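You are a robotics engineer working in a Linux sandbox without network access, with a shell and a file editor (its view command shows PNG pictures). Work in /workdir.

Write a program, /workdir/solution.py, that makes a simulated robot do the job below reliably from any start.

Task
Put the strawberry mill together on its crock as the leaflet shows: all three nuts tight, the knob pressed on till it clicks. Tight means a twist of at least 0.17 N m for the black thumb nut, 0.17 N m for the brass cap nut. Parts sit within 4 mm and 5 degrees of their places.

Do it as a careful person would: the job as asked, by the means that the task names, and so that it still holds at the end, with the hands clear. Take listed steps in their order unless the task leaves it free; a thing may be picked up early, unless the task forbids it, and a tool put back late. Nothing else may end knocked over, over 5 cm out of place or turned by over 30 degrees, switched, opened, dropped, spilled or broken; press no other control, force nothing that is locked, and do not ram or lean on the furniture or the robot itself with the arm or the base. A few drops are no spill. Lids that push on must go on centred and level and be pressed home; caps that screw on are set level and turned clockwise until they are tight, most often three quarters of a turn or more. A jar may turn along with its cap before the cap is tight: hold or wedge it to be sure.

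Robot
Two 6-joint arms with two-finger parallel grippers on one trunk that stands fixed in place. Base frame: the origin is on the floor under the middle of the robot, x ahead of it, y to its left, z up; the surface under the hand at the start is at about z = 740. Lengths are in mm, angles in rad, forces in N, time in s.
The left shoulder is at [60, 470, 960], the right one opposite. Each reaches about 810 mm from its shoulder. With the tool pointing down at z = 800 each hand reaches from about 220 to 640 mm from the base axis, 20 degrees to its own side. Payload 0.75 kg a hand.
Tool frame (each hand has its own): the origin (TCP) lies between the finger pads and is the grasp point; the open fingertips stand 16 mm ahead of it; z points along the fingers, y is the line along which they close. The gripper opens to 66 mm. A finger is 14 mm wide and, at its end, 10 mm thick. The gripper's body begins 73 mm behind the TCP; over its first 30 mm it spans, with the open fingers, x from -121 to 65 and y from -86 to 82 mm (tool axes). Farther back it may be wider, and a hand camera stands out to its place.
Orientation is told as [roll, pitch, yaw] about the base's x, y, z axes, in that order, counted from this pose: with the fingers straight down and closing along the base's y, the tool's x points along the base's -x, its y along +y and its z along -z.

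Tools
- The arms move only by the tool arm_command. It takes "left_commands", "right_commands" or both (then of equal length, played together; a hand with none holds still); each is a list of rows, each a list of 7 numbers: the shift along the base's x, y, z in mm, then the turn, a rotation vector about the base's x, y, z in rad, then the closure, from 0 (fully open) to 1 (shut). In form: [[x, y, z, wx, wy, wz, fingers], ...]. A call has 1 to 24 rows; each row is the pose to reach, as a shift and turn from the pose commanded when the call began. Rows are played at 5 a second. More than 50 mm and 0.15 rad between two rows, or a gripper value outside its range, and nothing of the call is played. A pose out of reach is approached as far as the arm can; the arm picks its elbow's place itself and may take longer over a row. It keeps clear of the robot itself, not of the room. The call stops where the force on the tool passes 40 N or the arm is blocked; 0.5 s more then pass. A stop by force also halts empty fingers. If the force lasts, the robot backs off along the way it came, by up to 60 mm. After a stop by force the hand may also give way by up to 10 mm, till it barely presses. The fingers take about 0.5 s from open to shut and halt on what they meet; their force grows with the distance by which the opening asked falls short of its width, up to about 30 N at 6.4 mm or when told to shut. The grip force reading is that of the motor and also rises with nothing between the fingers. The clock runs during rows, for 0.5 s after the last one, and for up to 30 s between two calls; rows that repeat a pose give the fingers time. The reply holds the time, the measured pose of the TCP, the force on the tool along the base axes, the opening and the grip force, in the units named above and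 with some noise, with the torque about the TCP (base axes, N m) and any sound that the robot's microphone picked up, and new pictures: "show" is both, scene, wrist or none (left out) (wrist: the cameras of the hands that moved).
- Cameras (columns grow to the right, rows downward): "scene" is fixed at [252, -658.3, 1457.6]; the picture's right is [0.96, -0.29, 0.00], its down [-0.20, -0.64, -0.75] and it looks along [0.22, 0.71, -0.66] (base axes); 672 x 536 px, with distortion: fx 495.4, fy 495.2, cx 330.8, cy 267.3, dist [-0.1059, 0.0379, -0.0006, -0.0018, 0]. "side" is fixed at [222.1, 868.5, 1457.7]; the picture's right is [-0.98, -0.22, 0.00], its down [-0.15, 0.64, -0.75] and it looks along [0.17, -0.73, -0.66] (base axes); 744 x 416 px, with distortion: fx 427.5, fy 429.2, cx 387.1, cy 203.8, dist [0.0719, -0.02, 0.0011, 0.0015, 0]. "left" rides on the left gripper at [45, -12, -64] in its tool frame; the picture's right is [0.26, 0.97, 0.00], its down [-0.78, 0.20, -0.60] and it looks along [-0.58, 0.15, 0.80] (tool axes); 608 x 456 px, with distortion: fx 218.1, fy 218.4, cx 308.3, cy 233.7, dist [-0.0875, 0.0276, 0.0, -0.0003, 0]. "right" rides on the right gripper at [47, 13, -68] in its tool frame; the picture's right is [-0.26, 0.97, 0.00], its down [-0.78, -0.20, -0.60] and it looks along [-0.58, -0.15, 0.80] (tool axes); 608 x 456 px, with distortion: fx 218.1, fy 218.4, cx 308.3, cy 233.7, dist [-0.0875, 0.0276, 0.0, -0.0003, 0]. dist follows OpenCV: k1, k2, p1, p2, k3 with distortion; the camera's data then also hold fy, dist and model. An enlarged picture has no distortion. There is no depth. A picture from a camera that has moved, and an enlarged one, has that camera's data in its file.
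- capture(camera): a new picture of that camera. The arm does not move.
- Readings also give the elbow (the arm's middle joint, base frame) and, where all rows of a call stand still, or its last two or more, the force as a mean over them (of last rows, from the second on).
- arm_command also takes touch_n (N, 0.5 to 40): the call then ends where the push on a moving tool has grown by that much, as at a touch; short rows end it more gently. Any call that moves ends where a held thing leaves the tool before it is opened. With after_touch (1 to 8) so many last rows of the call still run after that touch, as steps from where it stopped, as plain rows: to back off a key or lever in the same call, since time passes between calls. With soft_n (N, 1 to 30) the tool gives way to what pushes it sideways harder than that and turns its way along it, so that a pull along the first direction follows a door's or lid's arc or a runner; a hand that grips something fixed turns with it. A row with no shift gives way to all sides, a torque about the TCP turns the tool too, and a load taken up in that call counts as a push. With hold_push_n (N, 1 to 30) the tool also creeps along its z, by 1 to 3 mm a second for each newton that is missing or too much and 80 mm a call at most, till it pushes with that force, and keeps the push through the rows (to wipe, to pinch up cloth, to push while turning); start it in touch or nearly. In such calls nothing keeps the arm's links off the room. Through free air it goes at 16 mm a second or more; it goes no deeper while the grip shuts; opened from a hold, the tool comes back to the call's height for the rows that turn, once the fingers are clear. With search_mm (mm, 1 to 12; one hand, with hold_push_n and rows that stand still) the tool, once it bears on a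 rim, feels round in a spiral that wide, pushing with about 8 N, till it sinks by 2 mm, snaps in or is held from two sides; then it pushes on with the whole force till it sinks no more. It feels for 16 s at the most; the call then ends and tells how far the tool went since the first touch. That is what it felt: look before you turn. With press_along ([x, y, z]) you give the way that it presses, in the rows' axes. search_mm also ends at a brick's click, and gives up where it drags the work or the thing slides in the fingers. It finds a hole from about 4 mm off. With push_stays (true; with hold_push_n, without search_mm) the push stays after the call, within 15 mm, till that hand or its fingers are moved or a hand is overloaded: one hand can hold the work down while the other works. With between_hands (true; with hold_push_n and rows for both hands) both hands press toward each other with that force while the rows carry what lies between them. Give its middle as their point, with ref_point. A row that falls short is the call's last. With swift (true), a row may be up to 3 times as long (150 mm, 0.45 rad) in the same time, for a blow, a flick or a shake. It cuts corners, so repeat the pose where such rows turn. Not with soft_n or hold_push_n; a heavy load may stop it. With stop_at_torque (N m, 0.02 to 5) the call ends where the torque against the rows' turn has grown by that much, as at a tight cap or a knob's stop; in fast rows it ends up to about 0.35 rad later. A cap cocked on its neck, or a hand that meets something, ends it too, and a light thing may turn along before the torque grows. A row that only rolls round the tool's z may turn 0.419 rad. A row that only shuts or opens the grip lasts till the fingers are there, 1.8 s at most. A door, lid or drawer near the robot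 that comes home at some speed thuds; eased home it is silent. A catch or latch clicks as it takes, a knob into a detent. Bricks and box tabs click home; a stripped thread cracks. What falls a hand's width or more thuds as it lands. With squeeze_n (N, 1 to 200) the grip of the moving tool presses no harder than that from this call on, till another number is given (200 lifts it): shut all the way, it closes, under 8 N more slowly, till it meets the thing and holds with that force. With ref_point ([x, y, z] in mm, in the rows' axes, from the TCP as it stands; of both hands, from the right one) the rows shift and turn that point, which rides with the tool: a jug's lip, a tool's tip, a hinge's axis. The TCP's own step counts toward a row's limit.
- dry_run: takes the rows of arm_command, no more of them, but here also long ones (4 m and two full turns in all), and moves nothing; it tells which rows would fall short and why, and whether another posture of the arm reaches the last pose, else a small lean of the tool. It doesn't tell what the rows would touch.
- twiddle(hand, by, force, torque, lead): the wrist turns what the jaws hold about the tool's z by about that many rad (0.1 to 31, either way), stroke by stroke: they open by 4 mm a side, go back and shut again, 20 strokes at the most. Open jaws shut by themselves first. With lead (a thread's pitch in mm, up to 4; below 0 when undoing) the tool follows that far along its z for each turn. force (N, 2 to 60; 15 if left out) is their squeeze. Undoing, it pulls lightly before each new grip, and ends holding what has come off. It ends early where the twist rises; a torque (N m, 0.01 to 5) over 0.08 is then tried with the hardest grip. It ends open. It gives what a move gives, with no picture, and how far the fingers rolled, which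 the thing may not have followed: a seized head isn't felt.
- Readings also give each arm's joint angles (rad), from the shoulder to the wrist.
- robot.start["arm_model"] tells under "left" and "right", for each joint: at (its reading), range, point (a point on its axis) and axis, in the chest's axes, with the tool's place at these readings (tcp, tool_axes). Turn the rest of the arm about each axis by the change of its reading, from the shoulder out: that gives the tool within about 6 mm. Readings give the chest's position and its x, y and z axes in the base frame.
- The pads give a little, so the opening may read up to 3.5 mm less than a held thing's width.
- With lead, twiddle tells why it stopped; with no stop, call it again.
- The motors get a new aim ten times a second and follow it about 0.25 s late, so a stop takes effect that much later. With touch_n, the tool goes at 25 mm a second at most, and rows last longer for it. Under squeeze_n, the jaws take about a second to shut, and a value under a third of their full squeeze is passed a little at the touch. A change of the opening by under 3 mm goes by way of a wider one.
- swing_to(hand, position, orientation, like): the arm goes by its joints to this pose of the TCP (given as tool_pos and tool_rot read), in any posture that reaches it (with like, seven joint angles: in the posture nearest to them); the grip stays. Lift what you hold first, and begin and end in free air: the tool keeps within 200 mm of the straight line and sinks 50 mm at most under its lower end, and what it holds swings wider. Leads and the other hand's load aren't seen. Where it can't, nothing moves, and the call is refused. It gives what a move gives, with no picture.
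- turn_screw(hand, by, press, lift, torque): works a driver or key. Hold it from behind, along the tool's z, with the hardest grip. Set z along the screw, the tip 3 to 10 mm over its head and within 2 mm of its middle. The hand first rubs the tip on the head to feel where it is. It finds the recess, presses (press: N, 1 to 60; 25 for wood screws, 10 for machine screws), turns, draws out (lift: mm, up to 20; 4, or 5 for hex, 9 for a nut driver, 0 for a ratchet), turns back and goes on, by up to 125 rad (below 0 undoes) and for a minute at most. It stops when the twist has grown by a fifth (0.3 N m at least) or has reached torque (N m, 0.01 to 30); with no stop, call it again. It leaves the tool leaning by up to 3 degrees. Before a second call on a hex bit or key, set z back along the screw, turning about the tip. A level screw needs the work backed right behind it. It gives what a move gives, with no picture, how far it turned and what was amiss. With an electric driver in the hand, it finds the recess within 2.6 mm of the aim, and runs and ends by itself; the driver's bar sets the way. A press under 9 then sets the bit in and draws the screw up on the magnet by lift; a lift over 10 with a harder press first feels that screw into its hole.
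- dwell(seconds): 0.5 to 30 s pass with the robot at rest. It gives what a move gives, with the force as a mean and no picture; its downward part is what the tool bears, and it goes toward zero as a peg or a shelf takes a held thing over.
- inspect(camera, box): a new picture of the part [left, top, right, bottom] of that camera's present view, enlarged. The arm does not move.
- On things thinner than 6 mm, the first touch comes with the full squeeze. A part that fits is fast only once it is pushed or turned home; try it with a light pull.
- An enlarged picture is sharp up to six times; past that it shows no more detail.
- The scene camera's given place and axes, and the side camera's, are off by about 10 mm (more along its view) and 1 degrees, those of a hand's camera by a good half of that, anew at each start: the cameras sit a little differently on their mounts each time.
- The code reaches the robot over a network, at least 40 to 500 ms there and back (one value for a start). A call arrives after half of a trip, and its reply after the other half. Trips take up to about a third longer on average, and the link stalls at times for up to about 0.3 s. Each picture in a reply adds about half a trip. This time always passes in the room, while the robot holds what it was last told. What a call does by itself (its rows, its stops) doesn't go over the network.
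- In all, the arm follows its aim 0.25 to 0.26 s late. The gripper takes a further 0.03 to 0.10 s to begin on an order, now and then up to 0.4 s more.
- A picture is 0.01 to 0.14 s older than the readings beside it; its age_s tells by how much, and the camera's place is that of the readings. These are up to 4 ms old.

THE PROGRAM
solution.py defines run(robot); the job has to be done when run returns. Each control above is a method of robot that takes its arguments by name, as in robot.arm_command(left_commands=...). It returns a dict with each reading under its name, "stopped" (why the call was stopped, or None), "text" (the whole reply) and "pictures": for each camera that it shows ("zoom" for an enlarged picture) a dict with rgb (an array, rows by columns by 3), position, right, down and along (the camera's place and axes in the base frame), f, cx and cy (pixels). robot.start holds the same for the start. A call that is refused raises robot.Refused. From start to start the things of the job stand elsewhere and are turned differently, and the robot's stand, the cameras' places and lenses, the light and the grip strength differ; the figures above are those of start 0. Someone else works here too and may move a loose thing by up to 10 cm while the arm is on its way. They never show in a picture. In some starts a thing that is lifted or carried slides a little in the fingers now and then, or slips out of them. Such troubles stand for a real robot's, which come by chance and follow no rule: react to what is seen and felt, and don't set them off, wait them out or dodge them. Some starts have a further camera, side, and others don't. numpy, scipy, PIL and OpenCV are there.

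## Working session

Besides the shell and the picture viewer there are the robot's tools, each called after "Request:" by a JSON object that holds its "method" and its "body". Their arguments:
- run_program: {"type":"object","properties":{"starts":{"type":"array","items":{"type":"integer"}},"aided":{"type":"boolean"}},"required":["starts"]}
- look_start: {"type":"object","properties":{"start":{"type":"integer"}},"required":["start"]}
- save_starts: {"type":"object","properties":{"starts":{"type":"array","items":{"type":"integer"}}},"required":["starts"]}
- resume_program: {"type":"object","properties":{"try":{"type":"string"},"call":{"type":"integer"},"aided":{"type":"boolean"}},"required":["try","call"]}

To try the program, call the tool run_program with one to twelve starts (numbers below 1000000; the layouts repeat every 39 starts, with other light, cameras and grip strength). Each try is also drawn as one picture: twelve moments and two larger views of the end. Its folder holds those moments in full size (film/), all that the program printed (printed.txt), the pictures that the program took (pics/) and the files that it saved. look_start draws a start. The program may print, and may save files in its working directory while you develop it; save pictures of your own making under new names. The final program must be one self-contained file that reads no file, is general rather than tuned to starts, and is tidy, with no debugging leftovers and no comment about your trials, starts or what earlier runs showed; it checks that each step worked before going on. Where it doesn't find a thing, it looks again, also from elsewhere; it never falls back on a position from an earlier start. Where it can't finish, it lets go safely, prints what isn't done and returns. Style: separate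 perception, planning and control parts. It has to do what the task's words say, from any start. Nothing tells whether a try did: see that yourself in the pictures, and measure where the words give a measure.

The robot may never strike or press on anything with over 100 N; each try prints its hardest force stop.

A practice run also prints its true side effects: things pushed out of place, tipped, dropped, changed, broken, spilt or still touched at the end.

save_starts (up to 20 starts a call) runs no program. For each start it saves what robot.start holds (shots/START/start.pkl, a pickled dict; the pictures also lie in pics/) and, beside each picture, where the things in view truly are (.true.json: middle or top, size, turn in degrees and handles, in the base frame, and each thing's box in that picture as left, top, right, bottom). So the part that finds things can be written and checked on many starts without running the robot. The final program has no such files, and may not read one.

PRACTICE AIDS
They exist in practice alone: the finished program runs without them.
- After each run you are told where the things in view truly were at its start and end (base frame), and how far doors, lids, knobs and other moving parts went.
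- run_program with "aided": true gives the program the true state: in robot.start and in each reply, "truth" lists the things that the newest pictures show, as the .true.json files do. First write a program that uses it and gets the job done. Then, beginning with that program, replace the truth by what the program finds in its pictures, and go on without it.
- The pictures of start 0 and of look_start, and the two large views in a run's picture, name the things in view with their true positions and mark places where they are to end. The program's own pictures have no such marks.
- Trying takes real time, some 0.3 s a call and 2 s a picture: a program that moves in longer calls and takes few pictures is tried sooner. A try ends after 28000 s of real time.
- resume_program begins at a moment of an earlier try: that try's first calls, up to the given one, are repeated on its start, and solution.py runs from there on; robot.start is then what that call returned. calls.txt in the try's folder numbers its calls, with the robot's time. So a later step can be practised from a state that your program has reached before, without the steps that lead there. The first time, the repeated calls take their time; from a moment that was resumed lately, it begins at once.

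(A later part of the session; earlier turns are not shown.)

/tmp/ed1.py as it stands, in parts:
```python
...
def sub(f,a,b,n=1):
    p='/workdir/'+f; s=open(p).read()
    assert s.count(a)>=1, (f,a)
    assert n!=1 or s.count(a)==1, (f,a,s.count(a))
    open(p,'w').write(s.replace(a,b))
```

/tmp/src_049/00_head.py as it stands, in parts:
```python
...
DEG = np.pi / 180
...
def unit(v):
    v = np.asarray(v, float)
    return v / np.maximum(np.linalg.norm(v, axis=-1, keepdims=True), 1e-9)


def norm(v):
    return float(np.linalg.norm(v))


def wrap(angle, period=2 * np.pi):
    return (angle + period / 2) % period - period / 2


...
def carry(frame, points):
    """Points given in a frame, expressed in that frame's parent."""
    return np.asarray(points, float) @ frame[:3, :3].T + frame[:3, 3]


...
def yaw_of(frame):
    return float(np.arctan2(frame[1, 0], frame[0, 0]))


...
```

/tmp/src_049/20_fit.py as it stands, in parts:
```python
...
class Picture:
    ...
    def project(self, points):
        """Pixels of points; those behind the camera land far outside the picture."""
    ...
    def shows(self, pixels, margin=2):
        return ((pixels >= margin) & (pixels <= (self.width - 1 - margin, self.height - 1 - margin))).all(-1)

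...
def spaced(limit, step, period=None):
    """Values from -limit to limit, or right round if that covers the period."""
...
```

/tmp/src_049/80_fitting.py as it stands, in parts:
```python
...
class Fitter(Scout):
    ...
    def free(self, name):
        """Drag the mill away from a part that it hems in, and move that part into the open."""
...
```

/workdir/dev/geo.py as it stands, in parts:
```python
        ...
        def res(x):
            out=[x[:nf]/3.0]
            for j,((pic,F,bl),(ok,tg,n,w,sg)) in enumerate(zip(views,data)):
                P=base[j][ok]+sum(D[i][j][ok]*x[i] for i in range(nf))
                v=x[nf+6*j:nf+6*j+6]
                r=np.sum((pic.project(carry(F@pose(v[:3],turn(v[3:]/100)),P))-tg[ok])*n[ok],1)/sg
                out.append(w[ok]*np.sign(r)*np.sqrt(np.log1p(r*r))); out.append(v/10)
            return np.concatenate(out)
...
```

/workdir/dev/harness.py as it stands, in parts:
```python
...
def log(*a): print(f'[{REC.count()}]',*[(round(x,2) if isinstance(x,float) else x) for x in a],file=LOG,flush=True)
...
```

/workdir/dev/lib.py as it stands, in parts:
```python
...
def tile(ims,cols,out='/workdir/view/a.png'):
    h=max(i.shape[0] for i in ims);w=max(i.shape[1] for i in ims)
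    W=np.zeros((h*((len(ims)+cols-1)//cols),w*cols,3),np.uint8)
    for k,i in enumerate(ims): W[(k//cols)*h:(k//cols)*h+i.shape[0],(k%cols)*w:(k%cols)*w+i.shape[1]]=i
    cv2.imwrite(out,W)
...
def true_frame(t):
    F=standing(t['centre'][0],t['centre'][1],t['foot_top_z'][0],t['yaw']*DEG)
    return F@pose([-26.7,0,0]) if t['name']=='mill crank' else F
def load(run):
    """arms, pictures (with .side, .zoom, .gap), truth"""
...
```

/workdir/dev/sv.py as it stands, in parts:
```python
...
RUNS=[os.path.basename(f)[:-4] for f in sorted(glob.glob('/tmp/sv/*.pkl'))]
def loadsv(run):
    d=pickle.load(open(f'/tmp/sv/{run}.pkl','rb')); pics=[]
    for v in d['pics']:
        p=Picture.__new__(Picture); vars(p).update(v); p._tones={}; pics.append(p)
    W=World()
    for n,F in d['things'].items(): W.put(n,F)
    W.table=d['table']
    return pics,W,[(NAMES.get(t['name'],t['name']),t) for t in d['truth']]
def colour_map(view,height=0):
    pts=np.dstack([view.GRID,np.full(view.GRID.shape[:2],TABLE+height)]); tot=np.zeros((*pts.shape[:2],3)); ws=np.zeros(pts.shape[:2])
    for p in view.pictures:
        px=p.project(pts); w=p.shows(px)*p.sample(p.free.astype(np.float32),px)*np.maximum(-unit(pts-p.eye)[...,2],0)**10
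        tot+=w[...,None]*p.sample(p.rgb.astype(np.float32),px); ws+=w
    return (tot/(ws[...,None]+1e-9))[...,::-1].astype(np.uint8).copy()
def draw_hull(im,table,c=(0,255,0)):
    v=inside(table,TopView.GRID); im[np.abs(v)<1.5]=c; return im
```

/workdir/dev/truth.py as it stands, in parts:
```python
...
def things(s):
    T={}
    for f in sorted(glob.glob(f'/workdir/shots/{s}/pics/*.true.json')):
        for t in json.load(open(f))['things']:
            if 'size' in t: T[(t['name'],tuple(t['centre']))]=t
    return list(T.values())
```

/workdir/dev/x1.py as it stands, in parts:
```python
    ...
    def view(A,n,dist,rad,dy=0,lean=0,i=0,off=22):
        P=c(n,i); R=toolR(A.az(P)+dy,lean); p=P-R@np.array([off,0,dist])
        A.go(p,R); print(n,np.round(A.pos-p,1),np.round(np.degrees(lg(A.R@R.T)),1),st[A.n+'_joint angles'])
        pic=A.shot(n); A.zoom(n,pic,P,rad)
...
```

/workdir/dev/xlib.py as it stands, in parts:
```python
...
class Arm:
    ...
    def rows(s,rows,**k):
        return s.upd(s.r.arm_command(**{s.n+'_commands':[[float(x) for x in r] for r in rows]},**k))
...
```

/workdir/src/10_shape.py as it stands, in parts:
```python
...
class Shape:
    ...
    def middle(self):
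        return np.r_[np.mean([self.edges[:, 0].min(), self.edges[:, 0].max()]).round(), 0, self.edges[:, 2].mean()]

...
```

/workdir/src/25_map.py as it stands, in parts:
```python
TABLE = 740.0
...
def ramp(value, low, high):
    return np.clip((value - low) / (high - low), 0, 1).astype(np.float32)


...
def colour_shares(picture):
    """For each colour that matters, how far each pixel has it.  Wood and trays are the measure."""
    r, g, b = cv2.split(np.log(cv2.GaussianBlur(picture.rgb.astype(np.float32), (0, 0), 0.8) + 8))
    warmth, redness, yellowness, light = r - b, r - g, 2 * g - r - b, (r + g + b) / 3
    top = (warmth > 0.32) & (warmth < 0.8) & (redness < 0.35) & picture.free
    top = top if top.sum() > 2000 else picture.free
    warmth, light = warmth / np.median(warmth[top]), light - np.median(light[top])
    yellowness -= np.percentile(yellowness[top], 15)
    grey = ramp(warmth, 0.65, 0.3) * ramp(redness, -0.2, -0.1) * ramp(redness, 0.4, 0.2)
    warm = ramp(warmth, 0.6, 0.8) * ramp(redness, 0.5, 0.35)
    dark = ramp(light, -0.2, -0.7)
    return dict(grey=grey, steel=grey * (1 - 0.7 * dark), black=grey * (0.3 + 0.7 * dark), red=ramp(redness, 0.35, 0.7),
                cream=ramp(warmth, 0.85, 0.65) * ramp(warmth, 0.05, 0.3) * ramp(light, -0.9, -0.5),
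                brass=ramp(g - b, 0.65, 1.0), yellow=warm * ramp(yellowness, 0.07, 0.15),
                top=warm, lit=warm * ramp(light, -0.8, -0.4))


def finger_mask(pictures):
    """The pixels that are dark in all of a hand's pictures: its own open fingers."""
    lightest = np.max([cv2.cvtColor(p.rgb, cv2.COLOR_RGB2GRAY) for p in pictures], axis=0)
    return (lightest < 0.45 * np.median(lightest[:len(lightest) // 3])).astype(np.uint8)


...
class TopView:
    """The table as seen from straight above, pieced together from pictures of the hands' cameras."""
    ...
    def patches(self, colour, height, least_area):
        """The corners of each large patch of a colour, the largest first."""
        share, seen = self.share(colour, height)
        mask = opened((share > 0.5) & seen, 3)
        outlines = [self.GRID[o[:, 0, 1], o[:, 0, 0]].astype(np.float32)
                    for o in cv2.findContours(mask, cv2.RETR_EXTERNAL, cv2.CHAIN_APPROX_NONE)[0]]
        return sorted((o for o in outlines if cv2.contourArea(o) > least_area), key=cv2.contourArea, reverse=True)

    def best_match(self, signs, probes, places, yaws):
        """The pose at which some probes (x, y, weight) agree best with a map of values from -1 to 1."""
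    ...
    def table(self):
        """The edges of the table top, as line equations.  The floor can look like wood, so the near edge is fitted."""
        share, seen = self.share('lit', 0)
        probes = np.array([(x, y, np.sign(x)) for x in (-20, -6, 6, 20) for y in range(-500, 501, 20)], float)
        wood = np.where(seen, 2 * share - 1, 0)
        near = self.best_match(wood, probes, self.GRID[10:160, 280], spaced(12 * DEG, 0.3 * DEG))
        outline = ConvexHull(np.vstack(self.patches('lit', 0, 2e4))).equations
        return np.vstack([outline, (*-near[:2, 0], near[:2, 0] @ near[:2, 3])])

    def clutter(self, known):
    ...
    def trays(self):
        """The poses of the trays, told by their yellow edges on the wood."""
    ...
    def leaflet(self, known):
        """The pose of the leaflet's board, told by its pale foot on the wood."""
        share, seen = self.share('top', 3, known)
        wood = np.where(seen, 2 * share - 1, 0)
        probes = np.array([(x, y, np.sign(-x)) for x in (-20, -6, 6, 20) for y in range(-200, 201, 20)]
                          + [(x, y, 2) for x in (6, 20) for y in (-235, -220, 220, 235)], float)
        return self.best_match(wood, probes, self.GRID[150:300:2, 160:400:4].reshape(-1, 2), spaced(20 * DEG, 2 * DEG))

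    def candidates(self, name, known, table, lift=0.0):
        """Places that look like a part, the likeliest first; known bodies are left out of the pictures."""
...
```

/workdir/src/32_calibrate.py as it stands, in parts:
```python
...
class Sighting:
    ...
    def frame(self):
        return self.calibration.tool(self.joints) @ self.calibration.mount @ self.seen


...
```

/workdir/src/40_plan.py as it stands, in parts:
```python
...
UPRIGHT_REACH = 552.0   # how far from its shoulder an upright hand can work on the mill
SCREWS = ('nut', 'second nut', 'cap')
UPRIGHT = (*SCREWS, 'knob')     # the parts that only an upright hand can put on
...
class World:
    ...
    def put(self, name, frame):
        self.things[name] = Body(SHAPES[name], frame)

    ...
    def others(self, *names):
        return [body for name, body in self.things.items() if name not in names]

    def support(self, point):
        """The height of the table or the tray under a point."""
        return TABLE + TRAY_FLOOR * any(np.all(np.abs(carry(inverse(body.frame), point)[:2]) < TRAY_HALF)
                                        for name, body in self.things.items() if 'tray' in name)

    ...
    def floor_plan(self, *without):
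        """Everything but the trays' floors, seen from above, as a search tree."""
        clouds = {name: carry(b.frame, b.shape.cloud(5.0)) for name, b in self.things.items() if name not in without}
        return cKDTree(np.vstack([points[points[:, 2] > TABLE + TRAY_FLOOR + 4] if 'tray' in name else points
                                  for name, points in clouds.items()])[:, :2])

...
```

View /workdir/view/a.png

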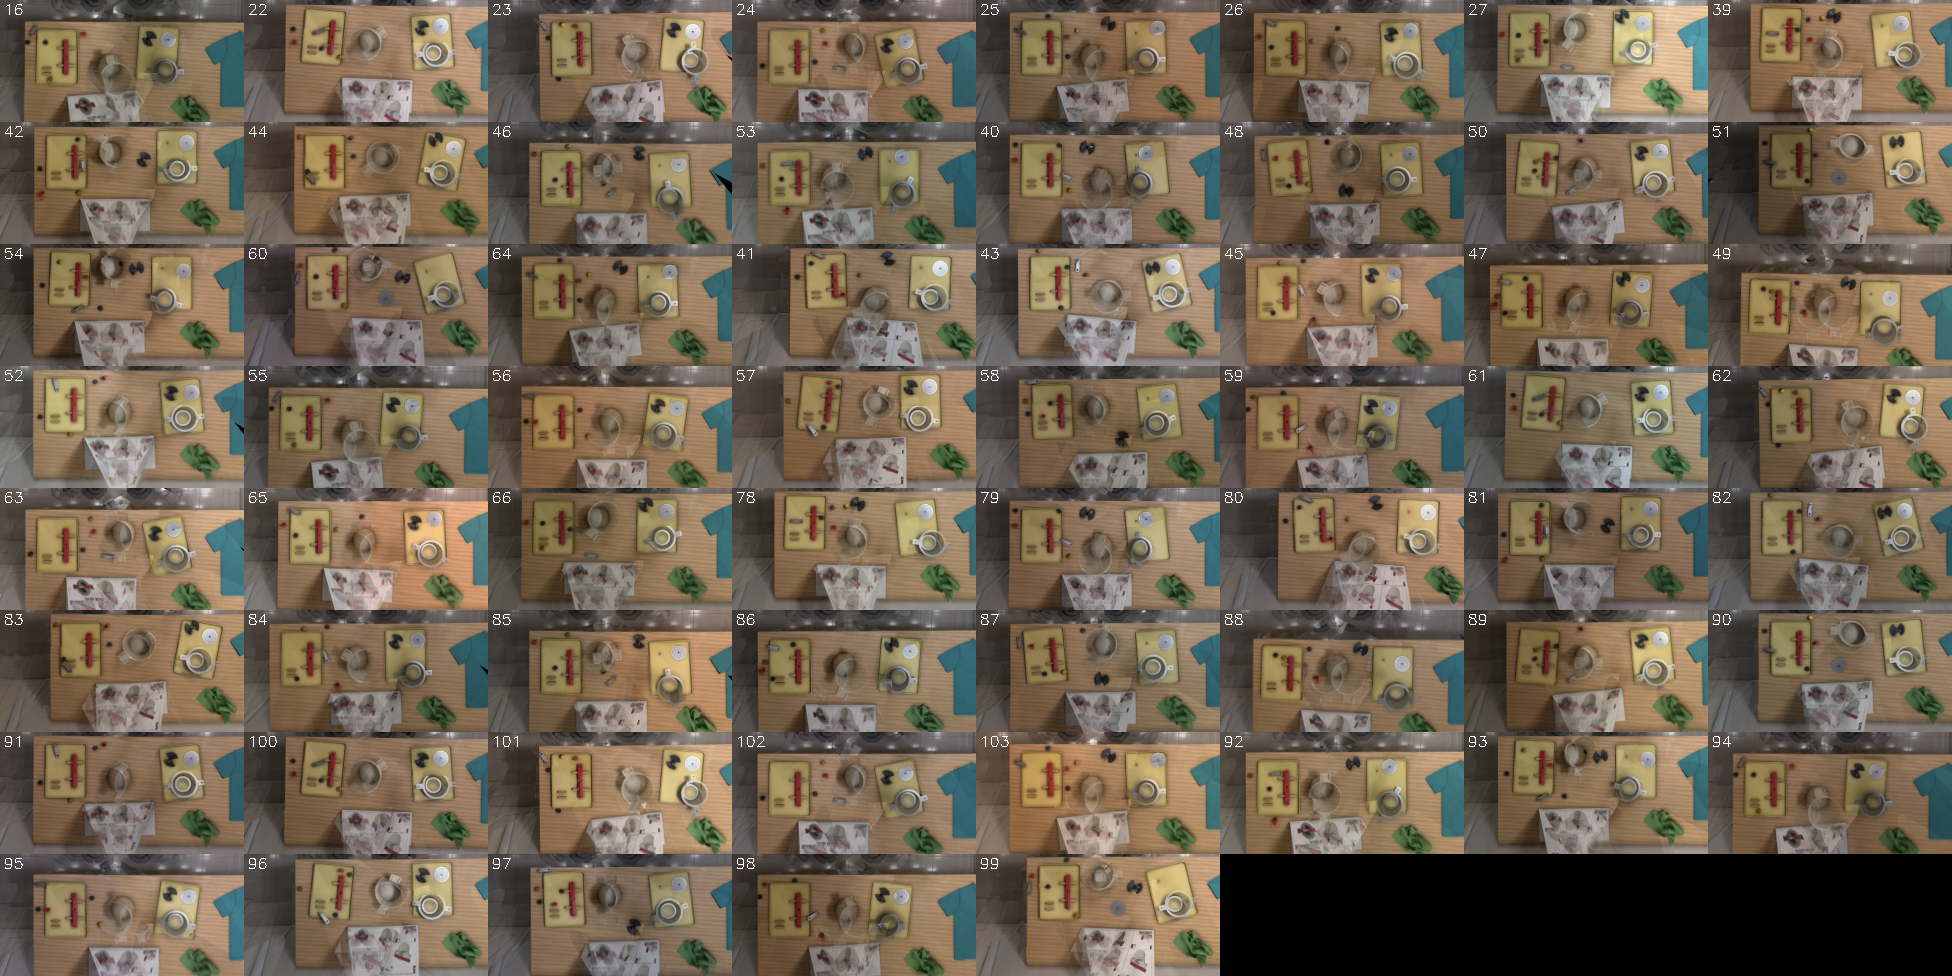

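```bash
cd /workdir && cat > dev/sv2.py <<'E'
exec(open('/workdir/dev/sv.py').read())
seen=set(); rows=[]
def tones(p):
    r,g,b=cv2.split(np.log(cv2.GaussianBlur(p.rgb.astype(np.float32),(0,0),0.8)+8)); return np.dstack([r-b,r-g,(r+g+b)/3])
for run in RUNS:
    st=int(run.split('start')[1])
    if st in seen: continue
    seen.add(st)
    pics,W,T=loadsv(run)
    for side in('left','right'):
        P=[p for p in pics if p.side==side]; out={}
        def at(points,least=0.8):
            v=[]
            for p in P:
                px=p.project(points[None])[0]; ok=p.shows(px)&(-unit(points-p.eye)[:,2]>least); px=px[ok]
                if len(px):
                    ij=px.round().astype(int); t=tones(p)[ij[:,1],ij[:,0]]; v.append(t[p.free[ij[:,1],ij[:,0]]])
            return np.median(np.vstack(v),0) if v and sum(map(len,v))>3 else np.full(3,np.nan)
        G=np.c_[TopView.GRID[::4,::4].reshape(-1,2)]; G=np.c_[G,np.full(len(G),TABLE)]
        plan=W.floor_plan(); tr=W.frame('right tray')
        wood=G[(plan.query(G[:,:2])[0]>40)&(G[:,0]>340)&(G[:,0]<680)&(G[:,1]>tr[1,3])&(G[:,1]<480)]; wood=wood[[W.support(w)==TABLE for w in wood]]
        out['wood']=at(wood)
        tray=G[(plan.query(G[:,:2])[0]>25)]; tray=tray[[W.support(w)>TABLE for w in tray]]; out['tray']=at(tray)
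        out['floor']=at(G[(G[:,1]<-650)&(G[:,0]<600)] if side=='right' else G[(G[:,0]<200)&(G[:,1]>300)])
        for n,pts in dict(crank=[(x,y,4.5) for x in range(16,44,3) for y in(-5,0,5)],sieve=[(30*np.cos(a),30*np.sin(a),3) for a in range(20)],nut=[(8*np.cos(a),8*np.sin(a),12) for a in range(20)]).items():
            out[n]=at(carry(W.frame(n),np.array(pts,float)),0.7) if n in W.things else np.full(3,np.nan)
        fm=finger_mask(P); fm=cv2.erode(fm,np.ones((9,9),np.uint8))>0
        out['finger']=np.median(np.vstack([tones(p)[fm] for p in P]),0)
        rows.append((st,side,out))
pickle.dump(rows,open('/tmp/sv2.pkl','wb'))
for side in('left','right'):
    R=[o for s,d,o in rows if d==side]
    for k in R[0]:
        A=np.array([o[k] for o in R]); D=A-np.array([o['wood'] for o in R])
        print(side,k.ljust(7),'abs',np.nanpercentile(A[:,0],[0,10,50,90,100]),'diff',np.nanpercentile(D[:,0],[0,10,50,90,100]),'red diff',np.nanpercentile(D[:,1],[0,50,100]),'light',np.nanpercentile(D[:,2],[0,50,100]))
for s,d,o in rows:
    if o['wood'][0]>0.76 or o['wood'][0]<0.36: print(s,d,{k:v[0].round(2).item() for k,v in o.items()})
E
python dev/sv2.py 2>&1 | grep -v Warn
```

```text
left wood    abs [0.32 0.38 0.47 0.55 0.61] diff [0. 0. 0. 0. 0.] red diff [0. 0. 0.] light [0. 0. 0.]
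left tray    abs [0.34 0.4  0.48 0.55 0.63] diff [-0.03 -0.02  0.    0.05  0.12] red diff [-0.12 -0.1  -0.05] light [0.07 0.26 0.72]
left floor   abs [-0.05 -0.    0.07  0.14  0.23] diff [-0.47 -0.42 -0.4  -0.36 -0.3 ] red diff [-0.17 -0.15 -0.11] light [-0.1   0.09  0.43]
left crank   abs [-0.01 -0.01  0.06  0.16  0.18] diff [-0.43 -0.42 -0.39 -0.36 -0.35] red diff [-0.17 -0.16 -0.15] light [-0.65 -0.24  0.07]
left sieve   abs [-0.19 -0.1  -0.04  0.03  0.1 ] diff [-0.58 -0.54 -0.51 -0.46 -0.39] red diff [-0.23 -0.21 -0.15] light [-0.23  0.36  0.7 ]
left nut     abs [-0.08 -0.04  0.04  0.09  0.1 ] diff [-0.54 -0.52 -0.45 -0.41 -0.39] red diff [-0.2  -0.14 -0.13] light [-1.25 -1.21 -1.14]
left finger  abs [-0.04  0.06  0.13  0.22  0.32] diff [-0.43 -0.37 -0.33 -0.3  -0.22] red diff [-0.16 -0.13 -0.07] light [-1.98 -1.76 -1.32]
right wood    abs [0.31 0.36 0.44 0.52 0.62] diff [0. 0. 0. 0. 0.] red diff [0. 0. 0.] light [0. 0. 0.]
right tray    abs [0.43 0.45 0.54 0.62 0.73] diff [0.03 0.06 0.11 0.15 0.18] red diff [-0.1  -0.08 -0.05] light [-0.04  0.09  0.41]
right floor   abs [0.06 0.08 0.16 0.25 0.35] diff [-0.34 -0.31 -0.27 -0.24 -0.2 ] red diff [-0.12 -0.1  -0.07] light [-0.65 -0.48 -0.11]
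right crank   abs [-0.13 -0.07  0.01  0.14  0.32] diff [-0.54 -0.47 -0.41 -0.34 -0.12] red diff [-0.22 -0.17 -0.05] light [-0.62 -0.13  0.6 ]
right sieve   abs [-0.11 -0.1  -0.04  0.02  0.04] diff [-0.48 -0.47 -0.46 -0.46 -0.46] red diff [-0.2  -0.19 -0.19] light [0.12 0.12 0.14]
right nut     abs [-0.14 -0.1  -0.02  0.06  0.23] diff [-0.52 -0.49 -0.45 -0.41 -0.36] red diff [-0.2  -0.16 -0.14] light [-1.32 -1.05 -0.35]
right finger  abs [0.01 0.03 0.11 0.21 0.36] diff [-0.41 -0.36 -0.32 -0.27 -0.2 ] red diff [-0.16 -0.13 -0.07] light [-1.99 -1.78 -1.56]
46 right {'wood': 0.36000001430511475, 'tray': 0.5, 'floor': 0.10000000149011612, 'crank': -0.029999999329447746, 'sieve': nan, 'nut': -0.07000000029802322, 'finger': 0.03999999910593033}
50 right {'wood': 0.3400000035762787, 'tray': 0.5099999904632568, 'floor': 0.10999999940395355, 'crank': -0.029999999329447746, 'sieve': nan, 'nut': -0.09000000357627869, 'finger': 0.03999999910593033}
43 right {'wood': 0.3499999940395355, 'tray': 0.4300000071525574, 'floor': 0.07000000029802322, 'crank': -0.11999999731779099, 'sieve': nan, 'nut': -0.14000000059604645, 'finger': 0.05000000074505806}
52 right {'wood': 0.36000001430511475, 'tray': 0.44999998807907104, 'floor': 0.07999999821186066, 'crank': -0.07000000029802322, 'sieve': nan, 'nut': -0.05999999865889549, 'finger': 0.029999999329447746}
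61 left {'wood': 0.3499999940395355, 'tray': 0.3400000035762787, 'floor': -0.05000000074505806, 'crank': nan, 'sieve': -0.1899999976158142, 'nut': nan, 'finger': -0.03999999910593033}
88 left {'wood': 0.3199999928474426, 'tray': 0.4399999976158142, 'floor': 0.019999999552965164, 'crank': nan, 'sieve': -0.07999999821186066, 'nut': nan, 'finger': 0.09000000357627869}
90 right {'wood': 0.3499999940395355, 'tray': 0.44999998807907104, 'floor': 0.07999999821186066, 'crank': 0.0, 'sieve': -0.10999999940395355, 'nut': -0.11999999731779099, 'finger': 0.029999999329447746}
95 right {'wood': 0.3100000023841858, 'tray': 0.44999998807907104, 'floor': 0.05999999865889549, 'crank': -0.019999999552965164, 'sieve': nan, 'nut': -0.10999999940395355, 'finger': 0.019999999552965164}
96 right {'wood': 0.3400000035762787, 'tray': 0.4399999976158142, 'floor': 0.09000000357627869, 'crank': -0.09000000357627869, 'sieve': nan, 'nut': -0.05999999865889549, 'finger': 0.03999999910593033}
97 left {'wood': 0.3499999940395355, 'tray': 0.3700000047683716, 'floor': -0.03999999910593033, 'crank': nan, 'sieve': -0.12999999523162842, 'nut': nan, 'finger': -0.0}
```

```bash
cd /workdir && cat > dev/sv3.py <<'E'
exec(open('/workdir/dev/sv.py').read())
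import io
LOG=io.StringIO()
_cs=colour_shares
def colour_shares(p):
    if not hasattr(p,'_cs'): p._cs=_cs(p)
    return p._cs
seen=set(); ims=[]; res=collections.defaultdict(list)
part=int(sys.argv[1]); runs=[]
for run in RUNS:
    st=int(run.split('start')[1])
    if st not in seen: runs.append((st,run))
    seen.add(st)
for st,run in runs[part::2]:
    pics,W,T=loadsv(run); view=TopView(pics); table=view.table()
    if 'crank' not in W.things: t=dict(T)['crank']; W.put('crank',true_frame(t))
    order=['crock','hopper','bar','sieve','paddle','knob','cap','nut','second nut','crank']
    for k,n in enumerate(order):
        if n not in W.things: continue
        known=[W.things[m] for m in ['leaflet']+order[:k] if m in W.things]
        v=view if k>2 else TopView([p for p in pics if p.side==('right' if n=='bar' else 'left')])
        LOG.seek(0); LOG.truncate()
        C=v.candidates(n,known,table); goals=[W.things[m].middle for m in ([n] if n!='nut' else ['nut','second nut']) if m in W.things]
        d=[min(norm((c-g)[:2]) for g in goals) for c in C]; rank=next((i for i,x in enumerate(d) if x<(45 if k<3 else 22)),9)
        res[n].append((st,rank,LOG.getvalue().split('[')[1].split(']')[0]))
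    im=draw_hull(colour_map(view),table); 
    for n,F in view.trays().items():
        res['tray'].append((st,int(norm((F-W.frame(n))[:2,3])>2),''))
    res['leaflet'].append((st,int(norm((view.leaflet(W.others('leaflet','left tray','right tray'))-W.frame('leaflet'))[:2,3])>25),''))
    im=cv2.resize(im[30:],None,fx=.42,fy=.42,interpolation=cv2.INTER_AREA); cv2.putText(im,str(st),(3,14),0,.5,(255,255,255),1); ims.append(im)
pickle.dump((dict(res),ims),open(f'/tmp/sv3_{part}.pkl','wb'))
E
cat > dev/sv4.py <<'E'
exec(open('/workdir/dev/lib.py').read())
A,B=[pickle.load(open(f'/tmp/sv3_{k}.pkl','rb')) for k in(0,1)]
for n in A[0]:
    R=A[0][n]+B[0][n]; first=[float(r[2].split()[0]) for r in R if r[1]==0 and r[2]]
    print(n,'n',len(R),'min/10%/med',np.percentile(first,[0,10,50]) if first else '', 'bad',[r for r in R if r[1]])
tile(A[1]+B[1],8)
E
export OMP_NUM_THREADS=1; time (python dev/sv3.py 0 & python dev/sv3.py 1; wait); python dev/sv4.py
```

```text
crock n 61 min/10%/med [0.77 0.92 1.15] bad [(61, 2, '0.54 0.5  0.44'), (101, 1, '1.31 1.09 0.52'), (99, 1, '1.27 1.15 0.42'), (44, 1, '1.06 1.04 0.45'), (57, 1, '1.39 1.18 0.47'), (62, 1, '1.18 1.09 0.49'), (80, 9, '1.06 0.5  0.46'), (92, 9, '1.08 0.68 0.5 ')]
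hopper n 61 min/10%/med [0.53 0.59 0.7 ] bad []
bar n 61 min/10%/med [0.88 0.94 1.08] bad []
sieve n 61 min/10%/med [0.95 1.06 1.1 ] bad []
paddle n 60 min/10%/med [0.8  0.88 0.93] bad []
knob n 61 min/10%/med [0.28 0.84 1.  ] bad []
cap n 61 min/10%/med [0.62 0.91 1.05] bad []
nut n 61 min/10%/med [0.61 0.9  1.02] bad []
second nut n 61 min/10%/med [0.5  0.82 0.94] bad [(40, 2, '1.06 0.96 0.95')]
crank n 61 min/10%/med [0.51 0.77 0.98] bad [(54, 1, '0.86 0.77 0.22'), (81, 1, '1.11 1.03 1.02'), (83, 1, '0.93 0.85 0.29'), (91, 1, '1.14 0.97 0.74'), (103, 9, '0.39 0.29 0.22'), (93, 1, '1.17 0.77 0.21'), (22, 1, '1.   0.83 0.4 '), (39, 1, '1.2  0.93 0.31'), (51, 1, '1.09 0.74 0.39'), (49, 1, '0.48 0.43'), (78, 1, '1.17 0.94 0.28'), (80, 2, '1.1  1.05 1.04'), (82, 1, '1.12 1.12 0.26'), (90, 1, '1.   0.87 0.43'), (96, 1, '1.09 1.07 0.57')]
tray n 122 min/10%/med  bad [(46, 1, ''), (99, 1, ''), (86, 1, ''), (92, 1, ''), (92, 1, '')]
leaflet n 61 min/10%/med  bad []
real	3m41.303s
user	7m8.667s
sys	0m2.310s
```

```bash
cd /workdir && cp -r src /tmp/src_050 && cat > /tmp/e1.py <<'E'
exec(open('/tmp/ed1.py').read())
sub('src/25_map.py','''    """For each colour that matters, how far each pixel has it.  Wood and trays are the measure."""
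    r, g, b = cv2.split(np.log(cv2.GaussianBlur(picture.rgb.astype(np.float32), (0, 0), 0.8) + 8))
    warmth, redness, yellowness, light = r - b, r - g, 2 * g - r - b, (r + g + b) / 3
    top = (warmth > 0.32) & (warmth < 0.8) & (redness < 0.35) & picture.free
    top = top if top.sum() > 2000 else picture.free
    warmth, light = warmth / np.median(warmth[top]), light - np.median(light[top])
    yellowness -= np.percentile(yellowness[top], 15)
''','''    """For each colour that matters, how far each pixel has it.

    Wood and trays, the warmest large surfaces, are the measure: their warmth is 1, that of grey about 0.
    """
    r, g, b = cv2.split(np.log(cv2.GaussianBlur(picture.rgb.astype(np.float32), (0, 0), 0.8) + 8))
    warmth, redness, yellowness, light = r - b, r - g, 2 * g - r - b, (r + g + b) / 3
    top = (redness < 0.4) & picture.free
    top &= np.abs(warmth - np.percentile(warmth[top], 88) + 0.05) < 0.17
    warmth, light = 1 + (warmth - np.median(warmth[top])) / 0.48, light - np.median(light[top])
    redness += 0.18 - np.percentile(redness[top], 85)
    yellowness -= np.percentile(yellowness[top], 15)
''')
sub('src/25_map.py','''brass=ramp(g - b, 0.65, 1.0)''','''brass=ramp(g - b - np.median((g - b)[top]), 0.33, 0.68)''')
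sub('src/25_map.py','''        """The edges of the table top, as line equations.  The floor can look like wood, so the near edge is fitted."""
        share, seen = self.share('lit', 0)
        probes = np.array([(x, y, np.sign(x)) for x in (-20, -6, 6, 20) for y in range(-500, 501, 20)], float)
        wood = np.where(seen, 2 * share - 1, 0)
        near = self.best_match(wood, probes, self.GRID[10:160, 280], spaced(12 * DEG, 0.3 * DEG))
        outline = ConvexHull(np.vstack(self.patches('lit', 0, 2e4))).equations
        return np.vstack([outline, (*-near[:2, 0], near[:2, 0] @ near[:2, 3])])
''','''        """The edges of the table top, as line equations.  Those within the hands' reach are fitted."""
        share, seen = self.share('lit', 0)
        probes = np.array([(x, y, np.sign(x)) for x in (-20, -6, 6, 20) for y in range(-500, 501, 20)], float)
        wood = np.where(seen, 2 * share - 1, 0)
        near = self.best_match(wood, probes, self.GRID[10:160, 280], spaced(12 * DEG, 0.3 * DEG))
        right = self.best_match(wood, probes[np.abs(probes[:, 1]) < 230], self.GRID[150, 10:150],
                                yaw_of(near) + np.pi / 2 + spaced(1.5 * DEG, 0.3 * DEG))
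        outline = ConvexHull(np.vstack(self.patches('lit', 0, 2e4))).equations
        return np.vstack([outline] + [(*-edge[:2, 0], edge[:2, 0] @ edge[:2, 3]) for edge in (near, right)])
''')
E
python /tmp/e1.py; python - <<'E'
import pickle,numpy as np
rows=pickle.load(open('/tmp/sv2.pkl','rb'))
for k in ('wood','tray'):
    A=np.array([o[k] for s,d,o in rows]); print(k,'red',np.nanpercentile(A[:,1],[0,10,50,90,100]).round(2),'g-b',np.nanpercentile(A[:,0]-A[:,1],[0,10,50,90,100]).round(2))
E
export OMP_NUM_THREADS=1; time (python dev/sv3.py 0 & python dev/sv3.py 1; wait); python dev/sv4.py
```

```text
wood red [0.12 0.16 0.2  0.24 0.31] g-b [0.13 0.2  0.25 0.3  0.35]
tray red [0.02 0.07 0.11 0.15 0.21] g-b [0.3  0.34 0.4  0.45 0.52]
crock n 61 min/10%/med [0.95 1.05 1.17] bad [(23, 1, '1.13 1.06 0.39'), (101, 1, '1.31 1.07 0.52'), (97, 1, '1.22 1.15 0.78'), (99, 1, '1.22 1.18 0.41'), (22, 1, '1.33 1.23 0.45'), (60, 1, '1.23 1.2  0.46'), (57, 1, '1.35 1.08 0.47'), (62, 1, '1.15 1.05 0.44'), (80, 9, '1.05 0.5  0.46'), (92, 9, '1.09 0.69 0.51'), (96, 1, '1.35 1.07 0.58')]
hopper n 61 min/10%/med [0.55 0.58 0.67] bad []
bar n 61 min/10%/med [0.86 0.93 1.05] bad []
sieve n 61 min/10%/med [0.95 1.05 1.1 ] bad []
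paddle n 60 min/10%/med [0.86 0.89 0.92] bad []
knob n 61 min/10%/med [0.69 0.84 0.98] bad []
cap n 61 min/10%/med [0.76 0.93 1.07] bad []
nut n 61 min/10%/med [0.92 0.97 1.04] bad []
second nut n 61 min/10%/med [0.74 0.87 0.97] bad [(40, 2, '1.03 0.94 0.92')]
crank n 61 min/10%/med [0.54 0.77 1.01] bad [(54, 1, '0.95 0.79 0.22'), (81, 1, '1.1  1.04 0.98'), (83, 1, '0.93 0.89 0.34'), (91, 1, '1.11 0.98 0.73'), (93, 1, '1.16 0.8  0.2 '), (22, 1, '0.93 0.83 0.41'), (39, 1, '1.13 0.97 0.32'), (44, 1, '0.91 0.88 0.28'), (51, 1, '1.14 0.72 0.42'), (78, 1, '1.13 0.96 0.23'), (80, 2, '1.24 1.1  1.02'), (90, 1, '1.04 0.83 0.42')]
tray n 122 min/10%/med  bad [(46, 1, ''), (56, 1, ''), (89, 1, ''), (103, 1, ''), (99, 1, ''), (99, 1, ''), (44, 1, ''), (80, 1, ''), (86, 1, ''), (90, 1, ''), (92, 1, '')]
leaflet n 61 min/10%/med  bad []
real	3m40.495s
user	7m9.065s
sys	0m1.869s
```

View /workdir/view/a.png

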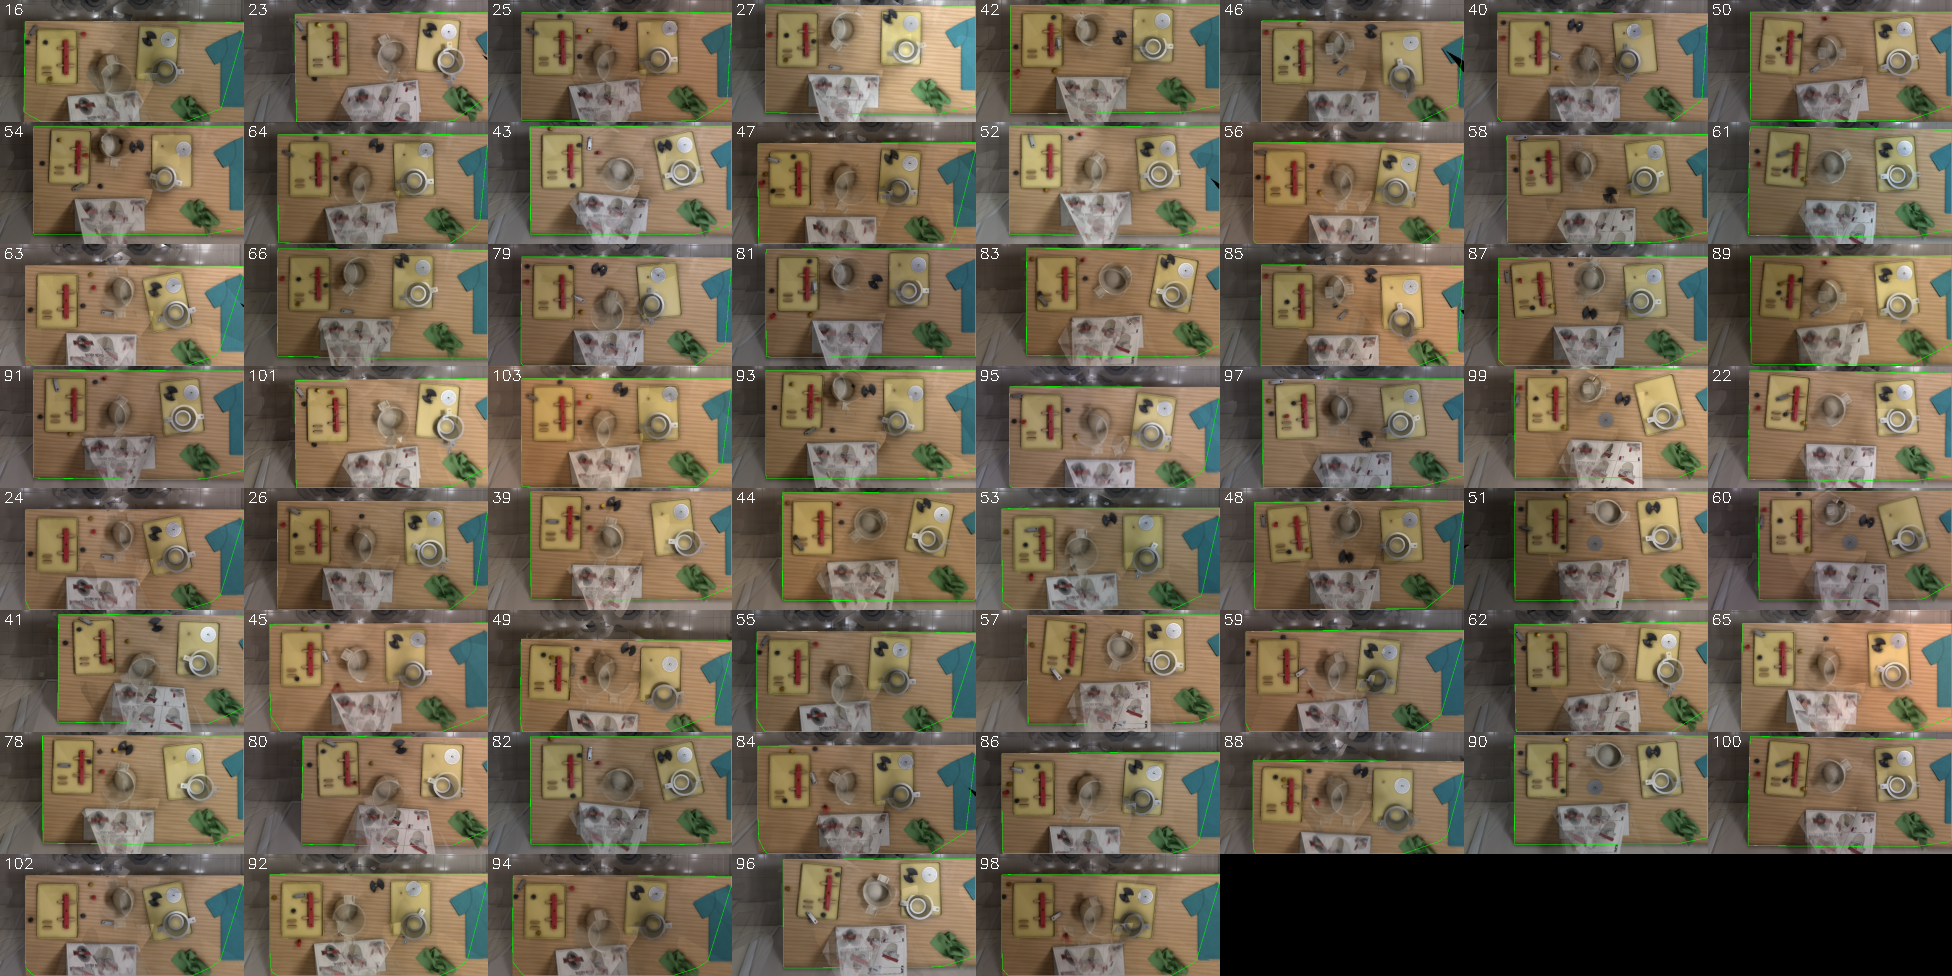

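```bash
cd /workdir && cat > dev/sv5.py <<'E'
exec(open('/workdir/dev/sv.py').read())
import io
LOG=sys.stdout
ims=[]
for st in map(int,sys.argv[1:]):
    run=[r for r in RUNS if r.endswith(f'start{st}')][0]
    pics,W,T=loadsv(run); view=TopView(pics); table=view.table()
    print(st,'crank',W.things['crank'].middle.round() if 'crank' in W.things else None,end=' ')
    C=view.candidates('crank',W.others('crank','left tray','right tray'),table)
    im=draw_hull(colour_map(view,14),table)
    for k,c in enumerate(C[:2]):
        i,j=((c[:2]-view.GRID[0,0])/view.CELL).astype(int); cv2.circle(im,(j,i),12,(0,0,255) if k==0 else (255,0,0),1)
    tr=view.trays(); T=dict(T)
    for n in tr:
        if n in T: print('   ',n,'new',(tr[n][:2,3]-T[n]['centre'][:2]).round(1),round(wrap(yaw_of(tr[n])-(T[n]['yaw']+90)*DEG,np.pi)/DEG,1),'old',(W.frame(n)[:2,3]-T[n]['centre'][:2]).round(1),round(wrap(yaw_of(W.frame(n))-(T[n]['yaw']+90)*DEG,np.pi)/DEG,1))
    cv2.putText(im,str(st),(3,14),0,.5,(255,255,255),1); ims.append(im)
tile(ims,3)
E
python dev/sv5.py 54 81 83 91 93 22 39 44 51 99 46 56 | cut -c1-170
```

```text
54 crank [ 607. -236.  756.] candidates crank [0.95 0.79 0.22] [[885.0, 475.0], [612.5, -245.0], [267.5, -55.0]]
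    left tray new [-1.8 -1.2] 0.0 old [-1.8 -1.2] 0.0
    right tray new [-1.5 -4.7] -0.1 old [-1.1 -4.1] -0.5
81 crank [ 476. -211.  757.] candidates crank [1.1  1.04 0.98] [[885.0, -475.0], [462.5, -210.0], [882.5, 462.5]]
    right tray new [3.8 1.8] 0.0 old [3. 2.] 0.0
83 crank [ 561. -300.  761.] candidates crank [0.93 0.89 0.34] [[880.0, 500.0], [562.5, -300.0], [885.0, 325.0]]
    right tray new [-1.2 -2.1] 1.1 old [-1.  -0.8] 1.2
91 crank [ 336. -368.  752.] candidates crank [1.11 0.98 0.73] [[887.5, 472.5], [347.5, -365.0], [870.0, -485.0]]
    left tray new [ 2.7 -3.9] 0.4 old [ 2.6 -3.9] 0.1
    right tray new [-2. -3.] 0.0 old [-2. -3.] 0.0
93 crank None candidates crank [1.16 0.8  0.2 ] [[885.0, 492.5], [612.5, -242.5], [860.0, -490.0]]
    left tray new [-1.8 -0.5] 0.0 old [-1.8 -0.5] 0.0
    right tray new [-1.9 -2.3] -0.0 old [-1.6 -2.3] -0.0
22 crank [ 410. -256.  756.] candidates crank [0.93 0.83 0.41] [[897.5, 470.0], [412.5, -267.5], [897.5, 325.0]]
    left tray new [13.4 -4.7] -1.5 old [14.1 -4.6] -1.4
    right tray new [ 4.1 -4.4] -0.9 old [ 4.5 -4.5] -1.0
39 crank [ 420. -318.  749.] candidates crank [1.13 0.97 0.32] [[877.5, 517.5], [420.0, -305.0], [260.0, 32.5]]
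    left tray new [-4.6 -2.9] 0.2 old [-4.7 -3.4] 0.2
    right tray new [-4.8  0.7] -0.2 old [-4.5 -0.3] 0.3
44 crank [ 561. -300.  762.] candidates crank [0.91 0.88 0.28] [[882.5, 482.5], [555.0, -305.0], [880.0, 310.0]]
    right tray new [-0.8 -6. ] 0.0 old [-1.  -1.2] 0.8
51 crank None candidates crank [1.14 0.72 0.42] [[877.5, 502.5], [465.0, -330.0], [880.0, 312.5]]
    right tray new [-3.5  2. ] 0.0 old [-4.5  2. ] 0.0
99 crank [ 425. -381.  746.] candidates crank [1.08 0.85 0.53] [[435.0, -385.0], [875.0, 485.0], [872.5, 380.0]]
    left tray new [-6.7  1.6] -0.2 old [-9.1  1.3] -0.4
    right tray new [-7.2  1.5] -0.3 old [-5.2  2. ] 0.0
46 crank [641.  30. 748.] candidates crank [0.93] [[645.0, 22.5]]
    right tray new [ 2.8 -9.8] 0.0 old [ 1.8 -6.2] 0.8
56 crank [ 400. -458.  753.] candidates crank [0.78 0.36 0.35] [[400.0, -447.5], [857.5, -492.5], [815.0, -490.0]]
    left tray new [ 3.2 -4.5] -1.0 old [ 3.9 -3.9] -0.9
    right tray new [-3.  -5.2] -0.8 old [-4.3 -0.1] -0.1
```

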